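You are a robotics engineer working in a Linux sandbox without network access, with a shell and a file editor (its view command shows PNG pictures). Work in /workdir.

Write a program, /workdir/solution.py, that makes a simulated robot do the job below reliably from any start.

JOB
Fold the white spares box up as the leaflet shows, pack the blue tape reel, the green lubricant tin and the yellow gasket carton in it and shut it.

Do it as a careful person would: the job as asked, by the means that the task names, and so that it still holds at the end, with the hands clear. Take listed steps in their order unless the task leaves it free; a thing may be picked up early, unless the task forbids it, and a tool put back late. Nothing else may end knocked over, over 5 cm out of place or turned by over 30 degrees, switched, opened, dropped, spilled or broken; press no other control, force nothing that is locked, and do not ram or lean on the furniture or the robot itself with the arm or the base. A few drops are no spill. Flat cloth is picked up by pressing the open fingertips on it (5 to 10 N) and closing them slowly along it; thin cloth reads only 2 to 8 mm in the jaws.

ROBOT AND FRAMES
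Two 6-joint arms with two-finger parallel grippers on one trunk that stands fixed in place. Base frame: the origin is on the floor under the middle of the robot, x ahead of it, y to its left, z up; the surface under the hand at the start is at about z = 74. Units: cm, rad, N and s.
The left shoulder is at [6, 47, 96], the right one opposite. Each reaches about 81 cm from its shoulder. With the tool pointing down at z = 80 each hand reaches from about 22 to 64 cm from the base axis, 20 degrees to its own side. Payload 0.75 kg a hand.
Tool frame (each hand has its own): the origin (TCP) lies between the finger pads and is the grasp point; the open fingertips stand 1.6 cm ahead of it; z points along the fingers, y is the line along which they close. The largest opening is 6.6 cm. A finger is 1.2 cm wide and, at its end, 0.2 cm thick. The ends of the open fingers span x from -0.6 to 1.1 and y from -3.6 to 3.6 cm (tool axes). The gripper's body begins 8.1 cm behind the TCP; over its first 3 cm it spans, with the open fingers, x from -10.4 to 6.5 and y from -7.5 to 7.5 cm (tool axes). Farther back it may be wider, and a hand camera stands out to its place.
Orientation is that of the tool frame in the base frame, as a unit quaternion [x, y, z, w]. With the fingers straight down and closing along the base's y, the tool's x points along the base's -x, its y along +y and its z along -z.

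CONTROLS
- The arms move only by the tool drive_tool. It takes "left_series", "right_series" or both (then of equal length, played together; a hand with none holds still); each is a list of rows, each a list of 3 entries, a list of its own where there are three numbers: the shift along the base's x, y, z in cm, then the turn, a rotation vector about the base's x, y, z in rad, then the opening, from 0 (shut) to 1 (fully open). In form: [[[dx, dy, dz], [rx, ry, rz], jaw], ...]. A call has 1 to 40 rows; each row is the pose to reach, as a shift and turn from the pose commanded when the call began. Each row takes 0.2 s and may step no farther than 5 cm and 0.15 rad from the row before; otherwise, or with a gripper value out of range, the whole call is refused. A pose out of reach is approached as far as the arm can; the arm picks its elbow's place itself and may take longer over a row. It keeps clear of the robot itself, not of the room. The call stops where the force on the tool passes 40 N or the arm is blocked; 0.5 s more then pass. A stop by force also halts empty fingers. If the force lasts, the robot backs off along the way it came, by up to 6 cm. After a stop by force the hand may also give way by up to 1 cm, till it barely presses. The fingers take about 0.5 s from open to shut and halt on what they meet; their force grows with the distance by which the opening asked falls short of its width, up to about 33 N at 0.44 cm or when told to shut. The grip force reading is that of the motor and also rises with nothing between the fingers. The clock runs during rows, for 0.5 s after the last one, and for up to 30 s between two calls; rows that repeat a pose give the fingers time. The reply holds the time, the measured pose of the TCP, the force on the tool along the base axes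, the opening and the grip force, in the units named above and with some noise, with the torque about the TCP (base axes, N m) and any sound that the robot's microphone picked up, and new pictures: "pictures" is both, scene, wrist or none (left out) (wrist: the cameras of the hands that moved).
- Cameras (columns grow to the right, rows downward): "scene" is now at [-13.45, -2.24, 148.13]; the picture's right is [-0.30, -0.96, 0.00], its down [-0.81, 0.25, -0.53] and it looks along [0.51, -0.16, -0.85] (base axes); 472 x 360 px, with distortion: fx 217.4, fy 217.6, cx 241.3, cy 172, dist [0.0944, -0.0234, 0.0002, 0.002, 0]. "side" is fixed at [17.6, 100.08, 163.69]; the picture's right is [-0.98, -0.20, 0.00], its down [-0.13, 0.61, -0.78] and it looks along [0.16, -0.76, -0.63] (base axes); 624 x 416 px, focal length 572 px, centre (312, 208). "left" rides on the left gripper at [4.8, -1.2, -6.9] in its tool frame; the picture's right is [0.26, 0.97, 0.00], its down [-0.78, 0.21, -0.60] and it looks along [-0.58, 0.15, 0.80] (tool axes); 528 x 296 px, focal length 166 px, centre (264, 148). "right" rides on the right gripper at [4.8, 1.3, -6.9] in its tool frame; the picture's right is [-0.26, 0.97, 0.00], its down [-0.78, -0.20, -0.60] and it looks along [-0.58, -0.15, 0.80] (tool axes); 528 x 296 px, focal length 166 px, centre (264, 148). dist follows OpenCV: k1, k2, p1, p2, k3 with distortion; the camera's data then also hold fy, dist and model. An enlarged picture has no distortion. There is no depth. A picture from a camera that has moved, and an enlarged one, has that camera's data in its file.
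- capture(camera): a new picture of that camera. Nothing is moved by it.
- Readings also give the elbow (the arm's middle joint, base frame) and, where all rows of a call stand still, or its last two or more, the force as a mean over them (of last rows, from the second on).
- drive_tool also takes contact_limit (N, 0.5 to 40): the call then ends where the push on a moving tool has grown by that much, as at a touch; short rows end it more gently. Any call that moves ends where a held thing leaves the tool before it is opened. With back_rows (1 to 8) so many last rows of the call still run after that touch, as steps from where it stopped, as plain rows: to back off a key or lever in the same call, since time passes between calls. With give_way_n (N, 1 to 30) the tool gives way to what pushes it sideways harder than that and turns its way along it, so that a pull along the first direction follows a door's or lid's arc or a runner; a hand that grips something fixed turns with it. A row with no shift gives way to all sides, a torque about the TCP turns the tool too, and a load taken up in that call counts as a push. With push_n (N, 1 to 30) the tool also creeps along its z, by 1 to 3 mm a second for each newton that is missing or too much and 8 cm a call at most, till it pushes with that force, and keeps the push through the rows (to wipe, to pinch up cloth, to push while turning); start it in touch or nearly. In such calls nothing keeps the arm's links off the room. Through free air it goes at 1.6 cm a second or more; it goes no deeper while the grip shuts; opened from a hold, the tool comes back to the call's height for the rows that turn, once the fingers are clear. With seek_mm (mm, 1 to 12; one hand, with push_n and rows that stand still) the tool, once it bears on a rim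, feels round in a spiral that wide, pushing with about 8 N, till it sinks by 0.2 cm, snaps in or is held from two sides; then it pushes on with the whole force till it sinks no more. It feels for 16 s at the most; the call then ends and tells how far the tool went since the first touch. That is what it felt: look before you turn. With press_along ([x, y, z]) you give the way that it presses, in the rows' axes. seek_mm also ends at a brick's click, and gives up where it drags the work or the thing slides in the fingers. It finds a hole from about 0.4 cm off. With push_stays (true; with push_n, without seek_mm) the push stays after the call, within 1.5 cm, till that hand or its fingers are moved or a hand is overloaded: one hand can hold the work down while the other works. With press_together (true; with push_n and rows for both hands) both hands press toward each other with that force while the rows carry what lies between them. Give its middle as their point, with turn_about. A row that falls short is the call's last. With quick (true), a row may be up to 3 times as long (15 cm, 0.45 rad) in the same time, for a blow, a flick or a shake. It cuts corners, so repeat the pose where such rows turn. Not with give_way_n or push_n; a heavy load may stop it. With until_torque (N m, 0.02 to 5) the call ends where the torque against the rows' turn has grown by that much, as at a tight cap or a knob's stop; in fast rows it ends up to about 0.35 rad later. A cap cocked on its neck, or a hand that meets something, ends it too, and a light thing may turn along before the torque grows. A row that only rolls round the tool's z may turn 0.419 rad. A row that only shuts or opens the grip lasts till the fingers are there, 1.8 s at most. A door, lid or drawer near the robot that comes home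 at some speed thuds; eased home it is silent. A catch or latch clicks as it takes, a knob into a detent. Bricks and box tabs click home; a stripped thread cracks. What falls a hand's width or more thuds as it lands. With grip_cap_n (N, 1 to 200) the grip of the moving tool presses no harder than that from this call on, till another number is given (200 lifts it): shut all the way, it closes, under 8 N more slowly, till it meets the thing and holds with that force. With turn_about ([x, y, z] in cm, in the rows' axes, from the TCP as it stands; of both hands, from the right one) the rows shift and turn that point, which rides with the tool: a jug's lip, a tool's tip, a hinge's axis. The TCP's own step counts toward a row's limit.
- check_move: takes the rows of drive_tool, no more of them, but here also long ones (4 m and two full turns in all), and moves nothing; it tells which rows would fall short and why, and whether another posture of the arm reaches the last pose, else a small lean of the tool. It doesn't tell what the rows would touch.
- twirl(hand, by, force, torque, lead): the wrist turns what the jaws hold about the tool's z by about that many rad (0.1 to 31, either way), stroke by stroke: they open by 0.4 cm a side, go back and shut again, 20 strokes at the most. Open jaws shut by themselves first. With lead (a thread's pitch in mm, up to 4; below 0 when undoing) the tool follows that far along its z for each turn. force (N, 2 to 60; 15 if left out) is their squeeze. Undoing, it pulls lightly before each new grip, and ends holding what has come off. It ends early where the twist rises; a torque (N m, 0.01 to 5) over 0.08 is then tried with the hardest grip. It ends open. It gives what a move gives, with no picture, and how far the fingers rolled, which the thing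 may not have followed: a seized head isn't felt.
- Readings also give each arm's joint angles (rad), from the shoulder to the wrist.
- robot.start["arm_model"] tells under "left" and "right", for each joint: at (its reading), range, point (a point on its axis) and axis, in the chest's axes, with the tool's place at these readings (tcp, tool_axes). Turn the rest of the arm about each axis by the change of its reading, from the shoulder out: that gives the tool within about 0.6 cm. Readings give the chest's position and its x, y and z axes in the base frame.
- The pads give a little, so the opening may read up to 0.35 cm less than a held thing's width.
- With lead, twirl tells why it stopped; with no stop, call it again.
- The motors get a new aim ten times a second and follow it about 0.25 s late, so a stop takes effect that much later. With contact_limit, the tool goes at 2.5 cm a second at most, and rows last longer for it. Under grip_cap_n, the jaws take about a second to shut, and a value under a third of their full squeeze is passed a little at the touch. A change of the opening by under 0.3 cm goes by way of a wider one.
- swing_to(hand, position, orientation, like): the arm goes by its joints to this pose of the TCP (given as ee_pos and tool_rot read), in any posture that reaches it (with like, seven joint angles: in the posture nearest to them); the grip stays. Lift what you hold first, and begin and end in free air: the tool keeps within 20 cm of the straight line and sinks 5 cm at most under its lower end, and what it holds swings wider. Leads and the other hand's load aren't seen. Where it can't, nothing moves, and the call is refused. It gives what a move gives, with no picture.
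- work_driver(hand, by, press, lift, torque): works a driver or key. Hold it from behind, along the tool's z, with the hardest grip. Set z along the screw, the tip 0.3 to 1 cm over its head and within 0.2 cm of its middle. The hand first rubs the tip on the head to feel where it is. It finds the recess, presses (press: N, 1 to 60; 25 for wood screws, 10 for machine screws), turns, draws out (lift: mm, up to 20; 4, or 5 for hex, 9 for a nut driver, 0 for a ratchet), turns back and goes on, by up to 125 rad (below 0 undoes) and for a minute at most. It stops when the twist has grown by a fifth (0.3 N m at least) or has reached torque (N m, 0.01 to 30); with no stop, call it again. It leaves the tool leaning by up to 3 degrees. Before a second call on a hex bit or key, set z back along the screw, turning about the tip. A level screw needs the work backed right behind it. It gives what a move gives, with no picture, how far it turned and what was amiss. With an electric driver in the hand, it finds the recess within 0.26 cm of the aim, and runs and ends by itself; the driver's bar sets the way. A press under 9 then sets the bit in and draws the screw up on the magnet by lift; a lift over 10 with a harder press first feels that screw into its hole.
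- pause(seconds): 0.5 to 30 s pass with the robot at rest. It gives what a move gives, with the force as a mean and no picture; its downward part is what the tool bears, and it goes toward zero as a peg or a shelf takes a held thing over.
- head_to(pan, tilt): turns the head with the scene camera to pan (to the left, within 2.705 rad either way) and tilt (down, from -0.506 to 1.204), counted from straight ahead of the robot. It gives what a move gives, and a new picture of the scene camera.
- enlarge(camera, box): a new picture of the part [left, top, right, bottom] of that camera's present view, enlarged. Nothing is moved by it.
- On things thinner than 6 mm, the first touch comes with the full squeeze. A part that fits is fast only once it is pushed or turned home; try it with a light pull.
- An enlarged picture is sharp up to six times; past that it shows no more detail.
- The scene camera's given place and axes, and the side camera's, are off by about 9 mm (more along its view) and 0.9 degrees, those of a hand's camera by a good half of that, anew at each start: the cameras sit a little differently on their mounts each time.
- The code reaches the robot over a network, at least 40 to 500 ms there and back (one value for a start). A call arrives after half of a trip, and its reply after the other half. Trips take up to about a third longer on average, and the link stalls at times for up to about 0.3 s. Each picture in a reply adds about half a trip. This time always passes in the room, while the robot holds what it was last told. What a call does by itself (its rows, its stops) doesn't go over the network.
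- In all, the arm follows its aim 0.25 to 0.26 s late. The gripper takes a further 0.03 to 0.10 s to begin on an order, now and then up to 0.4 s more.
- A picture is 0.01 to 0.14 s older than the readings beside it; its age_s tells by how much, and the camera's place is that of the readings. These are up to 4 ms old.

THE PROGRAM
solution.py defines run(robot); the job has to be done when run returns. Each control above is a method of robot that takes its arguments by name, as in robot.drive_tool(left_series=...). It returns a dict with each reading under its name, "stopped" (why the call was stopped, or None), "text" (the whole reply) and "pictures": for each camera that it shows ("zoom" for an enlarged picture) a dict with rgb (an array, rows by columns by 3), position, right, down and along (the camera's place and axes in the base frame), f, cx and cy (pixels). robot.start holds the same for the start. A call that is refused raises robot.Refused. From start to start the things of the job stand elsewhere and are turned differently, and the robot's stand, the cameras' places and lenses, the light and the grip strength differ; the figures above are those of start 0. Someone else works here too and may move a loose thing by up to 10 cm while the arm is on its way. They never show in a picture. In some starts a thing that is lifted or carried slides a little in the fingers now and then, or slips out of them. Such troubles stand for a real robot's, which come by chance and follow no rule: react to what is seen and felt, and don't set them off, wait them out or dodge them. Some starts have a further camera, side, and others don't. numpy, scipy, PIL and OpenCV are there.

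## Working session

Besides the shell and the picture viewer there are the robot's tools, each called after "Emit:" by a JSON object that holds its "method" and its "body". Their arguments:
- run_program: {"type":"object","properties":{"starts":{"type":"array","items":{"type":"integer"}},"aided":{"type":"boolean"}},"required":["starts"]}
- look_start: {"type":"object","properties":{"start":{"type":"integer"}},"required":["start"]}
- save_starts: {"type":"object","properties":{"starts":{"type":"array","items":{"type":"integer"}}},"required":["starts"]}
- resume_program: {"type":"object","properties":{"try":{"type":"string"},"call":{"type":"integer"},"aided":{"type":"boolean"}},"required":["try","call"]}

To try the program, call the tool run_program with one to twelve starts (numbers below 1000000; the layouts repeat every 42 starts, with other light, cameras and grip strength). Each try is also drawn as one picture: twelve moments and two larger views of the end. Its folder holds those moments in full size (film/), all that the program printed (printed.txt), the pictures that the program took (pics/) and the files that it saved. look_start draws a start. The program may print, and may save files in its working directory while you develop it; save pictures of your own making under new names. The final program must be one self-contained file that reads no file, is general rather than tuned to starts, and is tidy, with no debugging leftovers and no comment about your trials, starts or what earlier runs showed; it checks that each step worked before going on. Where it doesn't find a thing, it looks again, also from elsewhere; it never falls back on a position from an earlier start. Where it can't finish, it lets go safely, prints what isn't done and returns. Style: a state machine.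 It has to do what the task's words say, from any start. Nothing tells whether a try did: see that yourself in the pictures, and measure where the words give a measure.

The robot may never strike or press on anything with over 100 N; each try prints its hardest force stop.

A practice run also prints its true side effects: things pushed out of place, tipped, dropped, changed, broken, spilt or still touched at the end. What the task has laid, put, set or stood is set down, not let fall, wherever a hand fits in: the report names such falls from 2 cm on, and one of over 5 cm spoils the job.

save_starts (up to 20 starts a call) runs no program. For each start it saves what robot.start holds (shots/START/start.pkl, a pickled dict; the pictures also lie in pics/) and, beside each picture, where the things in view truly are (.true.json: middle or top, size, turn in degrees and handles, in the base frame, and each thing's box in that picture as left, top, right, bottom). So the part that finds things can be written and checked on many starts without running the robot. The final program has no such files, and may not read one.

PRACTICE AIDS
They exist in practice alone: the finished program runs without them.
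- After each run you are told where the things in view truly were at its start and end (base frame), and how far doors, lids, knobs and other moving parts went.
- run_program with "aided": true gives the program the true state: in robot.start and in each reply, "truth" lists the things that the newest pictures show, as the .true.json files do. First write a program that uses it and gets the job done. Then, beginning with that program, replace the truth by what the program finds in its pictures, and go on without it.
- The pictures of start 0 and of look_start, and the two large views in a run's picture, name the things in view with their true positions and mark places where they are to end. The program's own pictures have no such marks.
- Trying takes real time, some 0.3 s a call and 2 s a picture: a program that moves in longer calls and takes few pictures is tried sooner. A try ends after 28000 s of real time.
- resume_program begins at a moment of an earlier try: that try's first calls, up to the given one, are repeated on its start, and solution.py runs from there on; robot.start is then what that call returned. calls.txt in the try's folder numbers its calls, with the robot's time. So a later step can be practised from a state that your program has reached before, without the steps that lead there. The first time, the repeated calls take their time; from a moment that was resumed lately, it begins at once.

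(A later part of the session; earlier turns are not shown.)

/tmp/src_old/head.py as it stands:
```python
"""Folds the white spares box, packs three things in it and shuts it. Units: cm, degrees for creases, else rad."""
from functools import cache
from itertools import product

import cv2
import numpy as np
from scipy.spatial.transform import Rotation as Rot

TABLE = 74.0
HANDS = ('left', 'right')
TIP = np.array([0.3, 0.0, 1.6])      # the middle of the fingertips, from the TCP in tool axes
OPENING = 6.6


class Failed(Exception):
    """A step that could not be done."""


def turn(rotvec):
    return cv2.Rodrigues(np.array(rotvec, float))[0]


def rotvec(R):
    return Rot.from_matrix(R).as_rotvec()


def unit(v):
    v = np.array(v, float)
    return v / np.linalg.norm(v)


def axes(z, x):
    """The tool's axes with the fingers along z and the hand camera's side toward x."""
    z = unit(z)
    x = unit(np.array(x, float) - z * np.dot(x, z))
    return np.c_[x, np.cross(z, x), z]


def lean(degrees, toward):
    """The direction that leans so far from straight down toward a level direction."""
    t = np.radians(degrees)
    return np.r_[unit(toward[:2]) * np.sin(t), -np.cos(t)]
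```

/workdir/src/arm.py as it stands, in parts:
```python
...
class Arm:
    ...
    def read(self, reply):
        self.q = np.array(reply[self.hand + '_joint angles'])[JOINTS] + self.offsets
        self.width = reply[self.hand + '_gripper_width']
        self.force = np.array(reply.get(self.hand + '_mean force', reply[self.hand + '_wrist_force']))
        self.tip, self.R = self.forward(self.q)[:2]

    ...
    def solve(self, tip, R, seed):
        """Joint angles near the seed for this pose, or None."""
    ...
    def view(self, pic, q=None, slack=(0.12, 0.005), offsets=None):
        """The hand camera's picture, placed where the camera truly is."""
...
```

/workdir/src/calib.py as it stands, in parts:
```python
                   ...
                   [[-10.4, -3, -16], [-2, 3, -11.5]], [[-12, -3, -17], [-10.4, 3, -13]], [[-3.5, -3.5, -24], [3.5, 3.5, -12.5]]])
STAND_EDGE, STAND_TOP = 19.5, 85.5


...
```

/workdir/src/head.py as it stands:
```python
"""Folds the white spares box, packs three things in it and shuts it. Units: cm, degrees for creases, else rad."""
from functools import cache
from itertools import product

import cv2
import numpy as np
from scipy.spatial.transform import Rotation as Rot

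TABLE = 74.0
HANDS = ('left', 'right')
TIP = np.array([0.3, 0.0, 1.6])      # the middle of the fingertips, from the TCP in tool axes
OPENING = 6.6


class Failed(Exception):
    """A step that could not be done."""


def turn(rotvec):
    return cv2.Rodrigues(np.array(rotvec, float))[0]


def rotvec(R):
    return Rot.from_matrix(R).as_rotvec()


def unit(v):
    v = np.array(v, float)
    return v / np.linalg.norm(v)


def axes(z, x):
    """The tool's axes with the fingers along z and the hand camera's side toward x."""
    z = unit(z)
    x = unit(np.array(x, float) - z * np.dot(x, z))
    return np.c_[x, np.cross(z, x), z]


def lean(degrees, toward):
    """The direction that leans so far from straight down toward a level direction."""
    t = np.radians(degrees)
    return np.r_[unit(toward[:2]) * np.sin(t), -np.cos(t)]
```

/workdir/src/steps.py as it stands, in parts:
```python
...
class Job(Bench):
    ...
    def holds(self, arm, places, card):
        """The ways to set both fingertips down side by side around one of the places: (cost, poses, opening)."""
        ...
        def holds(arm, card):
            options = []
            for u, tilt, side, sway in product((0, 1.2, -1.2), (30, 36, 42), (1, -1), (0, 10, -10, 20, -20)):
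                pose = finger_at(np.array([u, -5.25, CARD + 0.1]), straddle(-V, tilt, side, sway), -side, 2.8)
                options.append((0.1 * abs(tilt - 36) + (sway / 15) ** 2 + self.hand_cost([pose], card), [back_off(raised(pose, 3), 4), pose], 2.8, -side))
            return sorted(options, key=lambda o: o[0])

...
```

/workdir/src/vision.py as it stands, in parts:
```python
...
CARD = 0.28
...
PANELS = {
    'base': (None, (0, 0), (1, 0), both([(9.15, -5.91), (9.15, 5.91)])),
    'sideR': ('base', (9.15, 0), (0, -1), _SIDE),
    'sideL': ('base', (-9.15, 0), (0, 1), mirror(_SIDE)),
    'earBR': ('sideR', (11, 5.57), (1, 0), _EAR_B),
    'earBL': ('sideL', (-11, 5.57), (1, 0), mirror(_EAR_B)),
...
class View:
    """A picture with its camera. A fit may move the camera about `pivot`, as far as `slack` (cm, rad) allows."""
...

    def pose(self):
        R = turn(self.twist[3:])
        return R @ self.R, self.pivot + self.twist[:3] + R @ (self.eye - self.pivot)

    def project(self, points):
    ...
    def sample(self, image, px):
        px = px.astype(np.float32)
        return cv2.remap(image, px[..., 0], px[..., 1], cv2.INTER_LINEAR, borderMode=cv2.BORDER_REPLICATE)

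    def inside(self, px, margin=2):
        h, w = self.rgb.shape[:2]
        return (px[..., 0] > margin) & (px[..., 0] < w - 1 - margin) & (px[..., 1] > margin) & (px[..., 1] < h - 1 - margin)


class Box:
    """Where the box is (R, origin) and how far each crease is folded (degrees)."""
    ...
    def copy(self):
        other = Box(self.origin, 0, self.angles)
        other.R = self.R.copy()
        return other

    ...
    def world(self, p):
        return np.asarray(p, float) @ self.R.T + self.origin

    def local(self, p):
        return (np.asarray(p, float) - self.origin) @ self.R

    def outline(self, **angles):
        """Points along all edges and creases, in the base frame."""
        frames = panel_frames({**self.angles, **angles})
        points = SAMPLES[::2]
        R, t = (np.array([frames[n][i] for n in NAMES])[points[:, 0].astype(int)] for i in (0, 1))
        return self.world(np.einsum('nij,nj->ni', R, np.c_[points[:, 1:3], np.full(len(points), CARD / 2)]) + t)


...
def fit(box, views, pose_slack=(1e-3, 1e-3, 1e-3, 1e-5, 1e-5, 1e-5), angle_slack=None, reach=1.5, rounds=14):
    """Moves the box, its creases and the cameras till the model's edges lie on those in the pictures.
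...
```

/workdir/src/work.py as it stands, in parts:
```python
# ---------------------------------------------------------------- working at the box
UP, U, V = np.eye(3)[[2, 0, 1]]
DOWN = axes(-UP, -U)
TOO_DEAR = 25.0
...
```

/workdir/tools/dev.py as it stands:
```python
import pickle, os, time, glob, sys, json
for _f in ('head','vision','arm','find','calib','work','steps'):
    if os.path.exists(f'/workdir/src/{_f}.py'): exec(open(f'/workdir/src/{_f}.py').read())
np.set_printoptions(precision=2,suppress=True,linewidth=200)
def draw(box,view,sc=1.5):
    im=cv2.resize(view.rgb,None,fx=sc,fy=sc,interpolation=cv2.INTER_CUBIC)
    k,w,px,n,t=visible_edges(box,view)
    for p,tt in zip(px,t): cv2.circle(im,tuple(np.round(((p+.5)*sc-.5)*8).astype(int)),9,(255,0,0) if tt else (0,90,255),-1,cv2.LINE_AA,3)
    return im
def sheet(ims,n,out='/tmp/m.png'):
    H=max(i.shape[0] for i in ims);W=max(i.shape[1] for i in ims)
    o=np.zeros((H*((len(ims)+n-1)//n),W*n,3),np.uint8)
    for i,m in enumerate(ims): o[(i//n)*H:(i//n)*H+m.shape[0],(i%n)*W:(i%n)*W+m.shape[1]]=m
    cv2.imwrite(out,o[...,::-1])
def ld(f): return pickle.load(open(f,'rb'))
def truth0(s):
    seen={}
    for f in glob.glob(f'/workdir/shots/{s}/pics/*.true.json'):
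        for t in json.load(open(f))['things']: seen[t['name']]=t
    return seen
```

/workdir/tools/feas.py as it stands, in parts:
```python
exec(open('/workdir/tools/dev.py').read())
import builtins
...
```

```bash
cd /workdir; cat > src/find.py <<'E'


# ---------------------------------------------------------------- finding things on the table
MAP_X, MAP_Y, MAP_STEP = (5.0, 80.0), (-45.0, 65.0), 0.25
STAND_EDGE, STAND_TOP = 19.5, 85.5


def map_points(height):
    x, y = np.meshgrid(np.arange(*MAP_X, MAP_STEP), np.arange(*MAP_Y, MAP_STEP), indexing='ij')
    return np.dstack([x, y, np.full_like(x, height)])


def map_cells(points):
    return (np.asarray(points)[..., :2] - [MAP_X[0], MAP_Y[0]]) / MAP_STEP


def disc(diameter):
    return cv2.getStructuringElement(cv2.MORPH_ELLIPSE, (int(diameter / MAP_STEP) | 1,) * 2)


def morph(mask, how, diameter):
    return cv2.morphologyEx(mask.astype(np.uint8), how, disc(diameter)) > 0


def distances(mask):
    return cv2.distanceTransform((~mask).astype(np.uint8), cv2.DIST_L2, 5) * MAP_STEP


def find_blank(view):
    """The flat blank, as the turn and place at which its outline best parts white from table brown."""
    px = view.project(map_points(TABLE + CARD))
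    light, brown = view.sample(view.light, px), view.sample(view.brown, px)
    seen = view.inside(px)
    white_level = np.percentile(light[seen], 95)
    white = (light > white_level - 0.45) & seen
    table = (brown > np.median(brown[white]) + 0.25) & ~white & seen
    half = int(30 / MAP_STEP)
    white, table = (np.pad(m.astype(np.float32), half) for m in (white, table))
    best = (-np.inf,)
    for yaw in np.radians(np.arange(-180, 180, 4)):
        shape = np.zeros((2 * half + 1,) * 2, np.uint8)
        for _, _, _, outline in PANELS.values():
            corners = np.array(outline) @ turn([0, 0, yaw])[:2, :2].T / MAP_STEP + half
            cv2.fillPoly(shape, [np.round(corners[:, ::-1]).astype(np.int32)], 1)
        ring = (cv2.dilate(shape, np.ones((13, 13), np.uint8)) - shape).astype(np.float32)
        shape = shape.astype(np.float32)
        score = (cv2.matchTemplate(white, 0.3 * shape - ring, cv2.TM_CCORR)
                 + cv2.matchTemplate(table, ring - 1.5 * shape, cv2.TM_CCORR))
        i, j = np.unravel_index(np.argmax(score), score.shape)
        if score[i, j] > best[0]:
            best = (score[i, j], MAP_X[0] + i * MAP_STEP, MAP_Y[0] + j * MAP_STEP, yaw)
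    return Box([best[1], best[2], TABLE], best[3]), best[0] * MAP_STEP ** 2


class Thing:
    """One of the things to pack: a flat block with rounded corners, told by its colour. Its place is under its middle."""

    def __init__(self, name, size, rounding, colour, slot):
        self.name, self.size, self.rounding, self.colour, self.slot = name, np.array(size), rounding, colour, np.array(slot)
        self.round = rounding > 1
        self.place, self.yaw = None, 0.0

    def solid(self, place, yaw):
        """Points round its lower and upper rim."""
        a = np.linspace(0, 2 * np.pi, 32, endpoint=False) + 0.1
        out = np.c_[np.cos(a), np.sin(a)]
        rim = np.sign(out) * (self.size[:2] / 2 - self.rounding) + self.rounding * out
        return np.vstack([np.c_[rim, np.full(len(a), h)] for h in (0, self.size[2])]) @ turn(UP * yaw).T + place

    def gap(self, points):
        """How far each point is from it."""
        p = (points - self.place) @ turn(UP * self.yaw)
        beside = np.linalg.norm(np.maximum(np.abs(p[..., :2]) - self.size[:2] / 2 + self.rounding, 0), axis=-1) - self.rounding
        return np.maximum(beside, p[..., 2] - self.size[2])

    def guesses(self, view, mask, near, within):
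        """The places and turns at which its top best covers the pixels of its colour."""
        points = map_points(TABLE + 0.8 * self.size[2])
        px = view.project(points)
        top = morph((view.sample(mask, px) > 0) & view.inside(px), cv2.MORPH_CLOSE, 1.0).astype(np.float32)
        cells = MAP_STEP * np.dstack([*np.mgrid[-22:23, -22:23], np.full((45, 45), -99)])
        probe, scores = copy(self), []
        yaws = [0.0] if self.round else np.radians(np.arange(0, 180, 15))
        for probe.place, probe.yaw in product([np.zeros(3)], yaws):
            gap = probe.gap(cells)
            kernel = (gap < 0) - 1.0 * ((gap > 0.7) & (gap < 1.7))
            scores.append(cv2.filter2D(top, -1, kernel / np.sum(gap < 0)))
        score = np.max(scores, 0) * (np.linalg.norm(points[..., :2] - near[:2], axis=2) < within)
        for _ in range(4):
            cell = np.unravel_index(np.argmax(score), score.shape)
            if score[cell] < 0.3:
                return
            yield np.r_[points[cell][:2], TABLE], yaws[np.argmax([s[cell] for s in scores])]
            score[np.linalg.norm(points - points[cell], axis=2) < 3] = 0

    def match(self, view, mask, place, yaw):
        """Moves its outline onto that of the coloured patch there: (misfit in cm, place, turn)."""
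        window = np.zeros(mask.shape, np.uint8)
        grown = place + (self.solid(place, yaw) - place) * [1.3, 1.3, 1]
        cv2.fillConvexPoly(window, cv2.convexHull(np.round(view.project(grown)).astype(np.int32)), 1)
        patch = np.argwhere(mask & window)[:, ::-1]
        if len(patch) < 20:
            return np.inf, place, yaw
        a = np.linspace(0, 2 * np.pi, 36, endpoint=False)
        ways = np.array([np.cos(a), np.sin(a)])
        scale = np.linalg.norm(place - view.eye) / view.f[0]

        def reach(x):
            return scale * (view.project(self.solid(np.r_[x[:2], place[2]], x[2])) @ ways).max(0)

        seen, x = scale * ((patch @ ways).max(0) + 0.5), np.r_[place[:2], yaw]
        for _ in range(10):
            miss = seen - reach(x)
            J = np.array([reach(x + 0.02 * e) - reach(x - 0.02 * e) for e in np.eye(3)]).T / 0.04
            weight = 1 / (1 + (miss / 0.15) ** 2)
            x += np.linalg.solve(J.T @ (J * weight[:, None]) + 0.3 * np.eye(3), J.T @ (weight * miss))
        return np.mean(np.minimum(np.abs(miss), 0.8)), np.r_[x[:2], place[2]], x[2]

    def find(self, view, box, near, within):
        """Looks for it within so many cm of a place; tells whether it was found."""
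        mask = cv2.morphologyEx(self.colour(*view.hues()).astype(np.uint8), cv2.MORPH_OPEN, np.ones((2, 2), np.uint8), anchor=(0, 0))
        found = [self.match(view, mask, place + CARD * UP * box.holds(place), yaw) for place, yaw in self.guesses(view, mask, near, within)]
        misfit, place, yaw = min(found, key=lambda f: f[0], default=(np.inf, None, 0))
        self.misfits = [round(float(f[0]), 2) for f in found]  #dev
        if misfit < 0.3:
            self.place, self.yaw = place, yaw
        return misfit < 0.3


def things():
    return [Thing('blue tape reel', (5.0, 5.0, 1.6), 2.5, lambda red, yellow: yellow < -0.2, (-5.1, 0.6)),
            Thing('green lubricant tin', (4.4, 4.4, 1.7), 2.2, lambda red, yellow: (red < -0.15) & (yellow > 0.05), (0.1, -0.3)),
            Thing('yellow gasket carton', (6.2, 4.2, 1.8), 0.05, lambda red, yellow: (yellow > 0.52) & (red < 0.3), (5.5, 0.4))]


class Clutter:
    """What else stands on the table. Small things count as low; large ones, such as the leaflet, as tall."""
    LOW = 3.4

    def __init__(self, view, box, things):
        points = map_points(TABLE)
        px = view.project(points)
        light, red, yellow = (view.sample(image, px) for image in (view.light, *view.hues()))
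        hidden = STAND_EDGE + (STAND_EDGE - view.eye[0]) * (STAND_TOP - TABLE) / (view.eye[2] - STAND_TOP)
        self.seen = view.inside(px) & (points[..., 0] > hidden)
        own = np.zeros(light.shape, np.uint8)
        for solid in [box.world(np.c_[p[3], np.zeros(len(p[3]))]) for p in PANELS.values()] + [t.solid(t.place, t.yaw) for t in things]:
            shadow = view.eye + (solid - view.eye) * ((TABLE - view.eye[2]) / (solid[:, 2:] - view.eye[2]))
            cv2.fillConvexPoly(own, cv2.convexHull(np.round(map_cells(shadow)[:, ::-1]).astype(np.int32)), 1)
        known = self.seen & ~morph(own, cv2.MORPH_DILATE, 2.2)
        wood = (red > 0.09) & (yellow > 0.03) & (yellow < 0.5)
        near = known & (points[..., 0] < 58)
        bare = (wood & near).sum(0) < 0.3 * near.sum(0)
        level = np.median(light[near & bare]) if np.any(near & bare) else 0.0
        grey = (np.abs(red) < 0.13) & (np.abs(yellow) < 0.12) & (light > level - 0.75) & (light < level + 0.35)
        grey &= cv2.morphologyEx(light, cv2.MORPH_GRADIENT, disc(0.75)) < 0.25
        free = morph(wood & known | grey & bare, cv2.MORPH_OPEN, 1.0)
        taken = morph(known & ~free, cv2.MORPH_OPEN, 1.75)
        first = int(map_cells([hidden, 0])[0]) + 1
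        taken[:first] = taken[first:first + int(6 / MAP_STEP)].any(0)
        self.low, self.tall = distances(taken), distances(morph(taken, cv2.MORPH_OPEN, 9))

    def gap(self, points):
        """How far each point is from the clutter."""
        i, j = np.moveaxis(np.clip(np.round(map_cells(points)), 0, np.array(self.low.shape) - 1).astype(int), -1, 0)
        height = points[..., 2] - TABLE
        return np.minimum(np.maximum(self.low[i, j], height - self.LOW), np.maximum(self.tall[i, j], 0.15 * height))
E
python3 - <<'E'
s=open('/workdir/src/calib.py').read()
s=s.replace("STAND_EDGE, STAND_TOP = 19.5, 85.5\n","")
open('/workdir/src/calib.py','w').write(s)
s=open('/workdir/src/head.py').read()
s=s.replace("from functools import cache","from copy import copy\nfrom functools import cache").replace("OPENING = 6.6\n","OPENING = 6.6\nU, V, UP = np.eye(3)\n")
open('/workdir/src/head.py','w').write(s.rstrip()+'\n')
s=open('/workdir/src/work.py').read()
s=s.replace("UP, U, V = np.eye(3)[[2, 0, 1]]\n","")
open('/workdir/src/work.py','w').write(s)
s=open('/workdir/src/vision.py').read()
s=s.replace('''    def pose(self):
        R = turn(self.twist[3:])''','''    def hues(self):
        """How much redder than green and greener than blue each pixel is, beyond the picture's own cast."""
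        log = cv2.GaussianBlur(np.log(self.rgb.astype(np.float32) + 6), (0, 0), 0.6)
        red, yellow = log[..., 0] - log[..., 1], log[..., 1] - log[..., 2]
        pale = (np.abs(red - 0.02) < 0.12) & (np.abs(yellow - 0.07) < 0.15) & (self.rgb.min(2) > 90) & (self.rgb.max(2) < 250)
        return (red - np.median(red[pale]), yellow - np.median(yellow[pale])) if pale.sum() > 300 else (red - 0.02, yellow - 0.07)

    def pose(self):
        R = turn(self.twist[3:])''')
s=s.replace('''    def outline(self, **angles):''','''    def holds(self, place):
        """Whether this place lies over the base."""
        return bool(np.all(np.abs(self.local(place)[:2]) < [9.0, 5.8]))

    def outline(self, **angles):''')
open('/workdir/src/vision.py','w').write(s)
E
cat > /tmp/t.py <<'E'
exec(open('/workdir/tools/dev.py').read())
ims=[]
for n in (8,23,9,27):
    sc,z,T,*_=ld(f'runs/078_start{n}/survey.pkl')
    v=View(z); box,_=find_blank(v); fit(box,[v],(2,2,1e-3,1e-5,1e-5,0.1))
    off=box.origin-T['white spares box']['centre']
    th=things()
    for t in th:
        t0=time.time(); ok=t.find(v,box,np.array([42,0.]),45)
        print(n,t.name,ok,t.misfits,ok and (t.place-T[t.name]['centre']-off)[:2],ok and round((np.degrees(t.yaw)-T[t.name]['yaw']+90)%180-90),round(time.time()-t0,2))
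    c=Clutter(v,box,[t for t in th if t.place is not None])
    im=v.sample(v.rgb,v.project(map_points(TABLE))).copy()
    for m,col in ((c.low==0,(255,0,255)),(c.tall==0,(255,0,0))):
        cs,_=cv2.findContours(m.astype(np.uint8),cv2.RETR_LIST,cv2.CHAIN_APPROX_NONE); cv2.drawContours(im,cs,-1,col,1)
    ims.append(cv2.resize(im[::-1,::-1],None,fx=1.6,fy=1.6))
sheet(ims,2)
E
python3 /tmp/t.py
```

```text
8 blue tape reel True [0.25, 0.38, 0.42, 0.46] [0.7  0.36] -4 0.16
8 green lubricant tin True [0.1] [0.58 0.35] 37 0.08
8 yellow gasket carton True [0.15, 0.49, 0.52] [0.44 0.26] -7 0.53
23 blue tape reel True [0.15, 0.51, 0.49, 0.47] [0.75 0.95] -2 0.18
23 green lubricant tin True [0.23] [0.75 0.74] 75 0.09
23 yellow gasket carton True [0.41, 0.17, 0.27, 0.46] [0.44 1.  ] 2 0.55
9 blue tape reel True [0.21, 0.46, 0.32, 0.54] [0.62 0.25] 29 0.15
9 green lubricant tin True [0.14] [0.89 0.7 ] 50 0.1
9 yellow gasket carton True [0.18, 0.36, 0.53, 0.52] [0.57 0.32] 3 0.52
27 blue tape reel True [0.21, 0.38, 0.45, 0.42] [0.48 0.13] -71 0.17
27 green lubricant tin True [0.15] [0.95 0.27] 26 0.1
27 yellow gasket carton True [0.14, 0.37, 0.43] [ 0.59 -0.  ] 4 0.53
```

View /tmp/m.png

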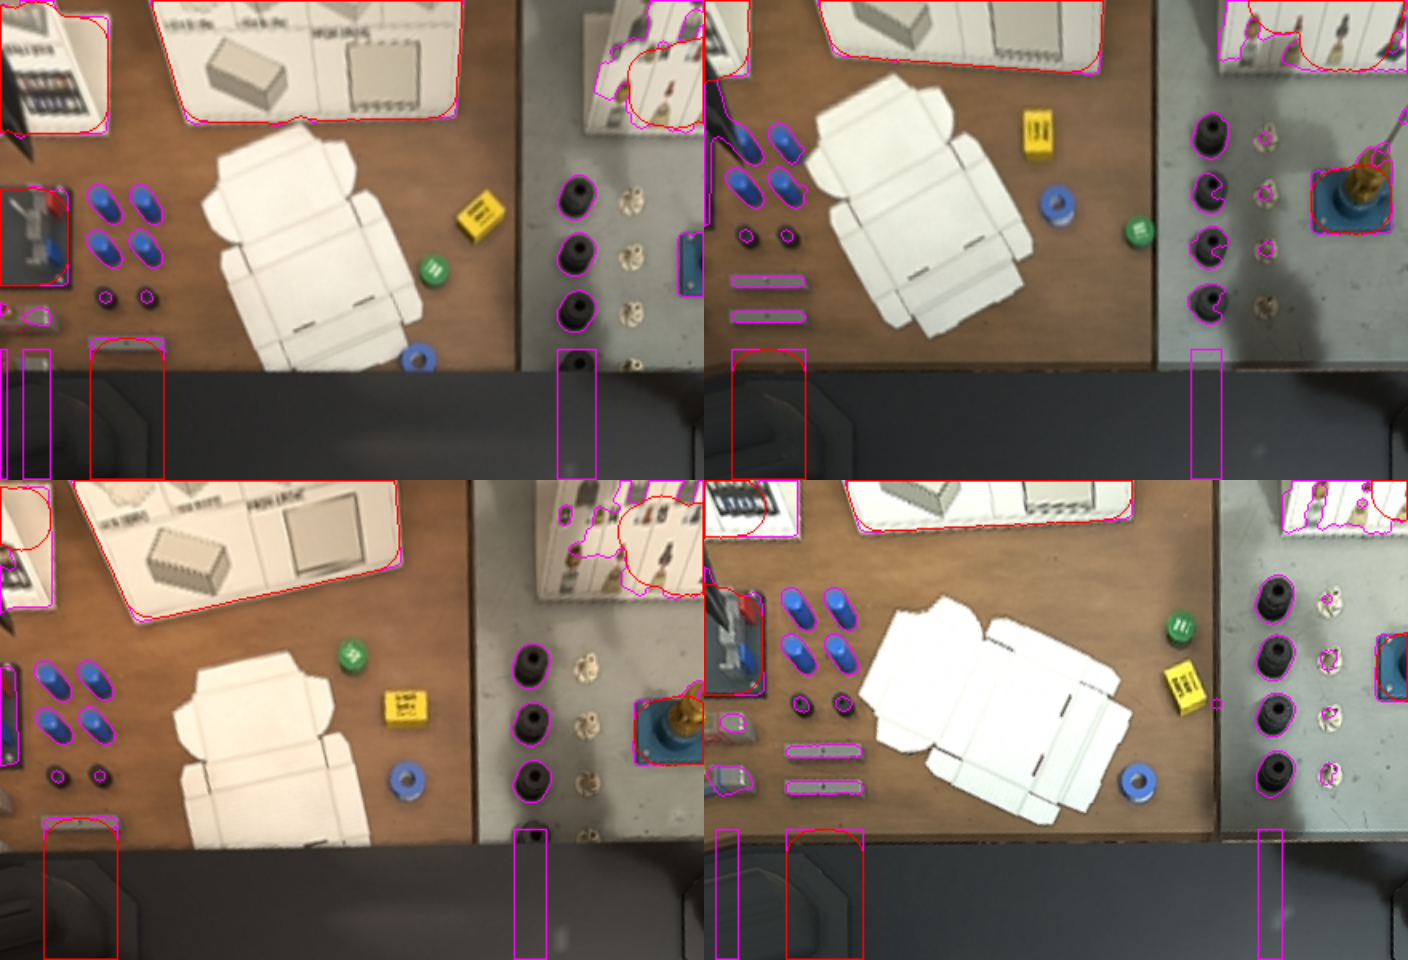

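```bash
cd /workdir; python3 - <<'E'
s=open('/workdir/src/find.py').read()
a=s.index("        wood = (red > 0.09)"); b=s.index("    def gap(self, points):\n        \"\"\"How far each point is from the clutter")
s=s[:a]+'''        wood = (red > 0.09) & (yellow > 0.03) & (yellow < 0.5)
        near = known & (points[..., 0] < 58)
        grey_bench = (wood & near).sum(0) < 0.3 * near.sum(0)
        level = np.where(grey_bench, *(np.median(light[near & side]) if np.any(near & side) else 0 for side in (grey_bench, wood)))
        free = np.where(grey_bench, (np.abs(red) < 0.13) & (np.abs(yellow) < 0.12) & (light < level + 0.35), wood) & (light > level - 0.8)
        free &= cv2.morphologyEx(light, cv2.MORPH_GRADIENT, disc(0.75)) < 0.24
        seam = morph(np.tile(grey_bench, (len(light), 1)), cv2.MORPH_GRADIENT, 3) & (np.abs(light - level) < 9)
        taken = morph(known & ~seam & ~morph(free | ~known, cv2.MORPH_OPEN, 2.25), cv2.MORPH_OPEN, 1.75)
        self.tall = distances(morph(taken, cv2.MORPH_OPEN, 9))
        first = int(map_cells([hidden, 0])[0]) + 1
        taken[:first] = taken[first:first + int(6 / MAP_STEP)].any(0)
        self.low = distances(taken)

'''.replace(" & (np.abs(light - level) < 9)","")+s[b:]
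open('/workdir/src/find.py','w').write(s)
E
python3 /tmp/t.py >/dev/null; cat /tmp/fc.txt | sed 's/   -  / -/g; s/  -  /  - /g';  grep earBL /tmp/fb.txt | sed 's/   -  / -/g; s/  -  /  - /g'
```

```text
lift  -15  0.5r  0.4r  0.5r  0.9r  1.7r |  1.4r  1.7r  2.7r  6.3l 13.3l |  2.6l  1.7l  1.5l  2.4l  4.1l |  1.0l  0.7l  0.9l  1.0l  1.4l
lift    0  0.3r  0.4r  0.6r  0.9r  1.3r |  0.8r  1.2r  2.0r  3.8r  6.3r |  2.1l  4.1l  6.6l - - |  1.0l  1.2l  1.9l  3.3l  6.1l
lift   15  0.4r  0.5r  0.7r  0.8r  1.3r |  0.8r  1.1r  1.7r  2.9r  5.2r |  1.8r  3.5r  5.3r  6.3r - |  1.6l  3.3l  9.3l - -
crease  -15  2.9r  2.7r  2.6r  2.5r  2.4r |  3.0r  2.8r  2.7r  2.5r  2.4r |  3.1r  2.9r  2.7r  2.6r  2.5r |  3.2r  3.0r  2.8r  2.6r  2.5r
crease    0  2.6r  2.3r  2.1r  2.0r  1.8r |  2.8r  2.5r  2.2r  2.1r  1.9r |  2.8r  2.6r  2.3r  2.1r  2.0r |  2.9r  2.6r  2.4r  2.2r  2.0r
crease   15  3.7r  3.2r  2.6r  2.2r  1.9r |  3.9r  3.8r  3.1r  2.6r  2.2r |  4.0r  4.0r  3.3r  2.8r  2.5r |  4.1r  4.0r  3.4r  3.0r  4.0r
roll  -15 - - 12.7r 12.0r 12.6r | - - - - - | - - - - - | - - - - -
roll    0 11.1r 10.9r 10.6r 10.7r 10.3r | 11.5r 11.4r 11.1r 11.4r - | 14.2r 12.3r - - - | - - - - -
roll   15 11.2r  8.1r  7.9r  7.7r  7.5r | 11.2r  8.0r  7.8r  7.8r  8.5r | 12.0r  8.1r  8.7r 10.9r - | 21.8r - - - -
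earBL -105  5.9l  3.9l  3.8l  3.1l  3.0l |  5.9l  4.3l  4.2l  3.9l  3.7l |  6.8l  5.0l  5.1l  5.1l  4.3l
earBL  -90  3.1l  2.8l  2.7l  2.5l  2.9l |  2.9l  2.5l  2.4l  2.3l  2.3l |  3.0l  2.5l  2.5l  2.5l  2.5l
earBL  -75  2.0l  1.9l  1.9l  1.8l  1.8l |  2.2l  2.0l  2.0l  1.9l  1.9l |  3.4l  2.5l  2.4l  2.5l  3.0l
earBL  -60  2.9l  2.7l  1.9l  1.8l  1.8l |  2.9l  2.6l  2.4l  2.3l  2.2l |  2.6l  2.9l  2.7l  2.6l  2.6l
earBL  -45  6.3l  1.8l  2.2l  2.0l  1.9l |  6.8l  2.3l  2.2l  2.3l  2.2l |  8.1l  3.4l  3.2l  3.0l  3.0l
earBL  -30 -  9.5l  2.4l  2.2l  2.2l | -  9.8l  2.6l  2.4l  2.4l | - 10.6l  3.4l  3.5l  3.5l
earBL  -15 - - 15.2l  2.3l  2.3l | - - 15.7l  3.0l  3.1l | - - 16.9l  3.5l  3.6l
earBL    0 - - -  7.9l  2.9l | - - -  8.3l  3.8l | - - -  9.2l  5.1l
```

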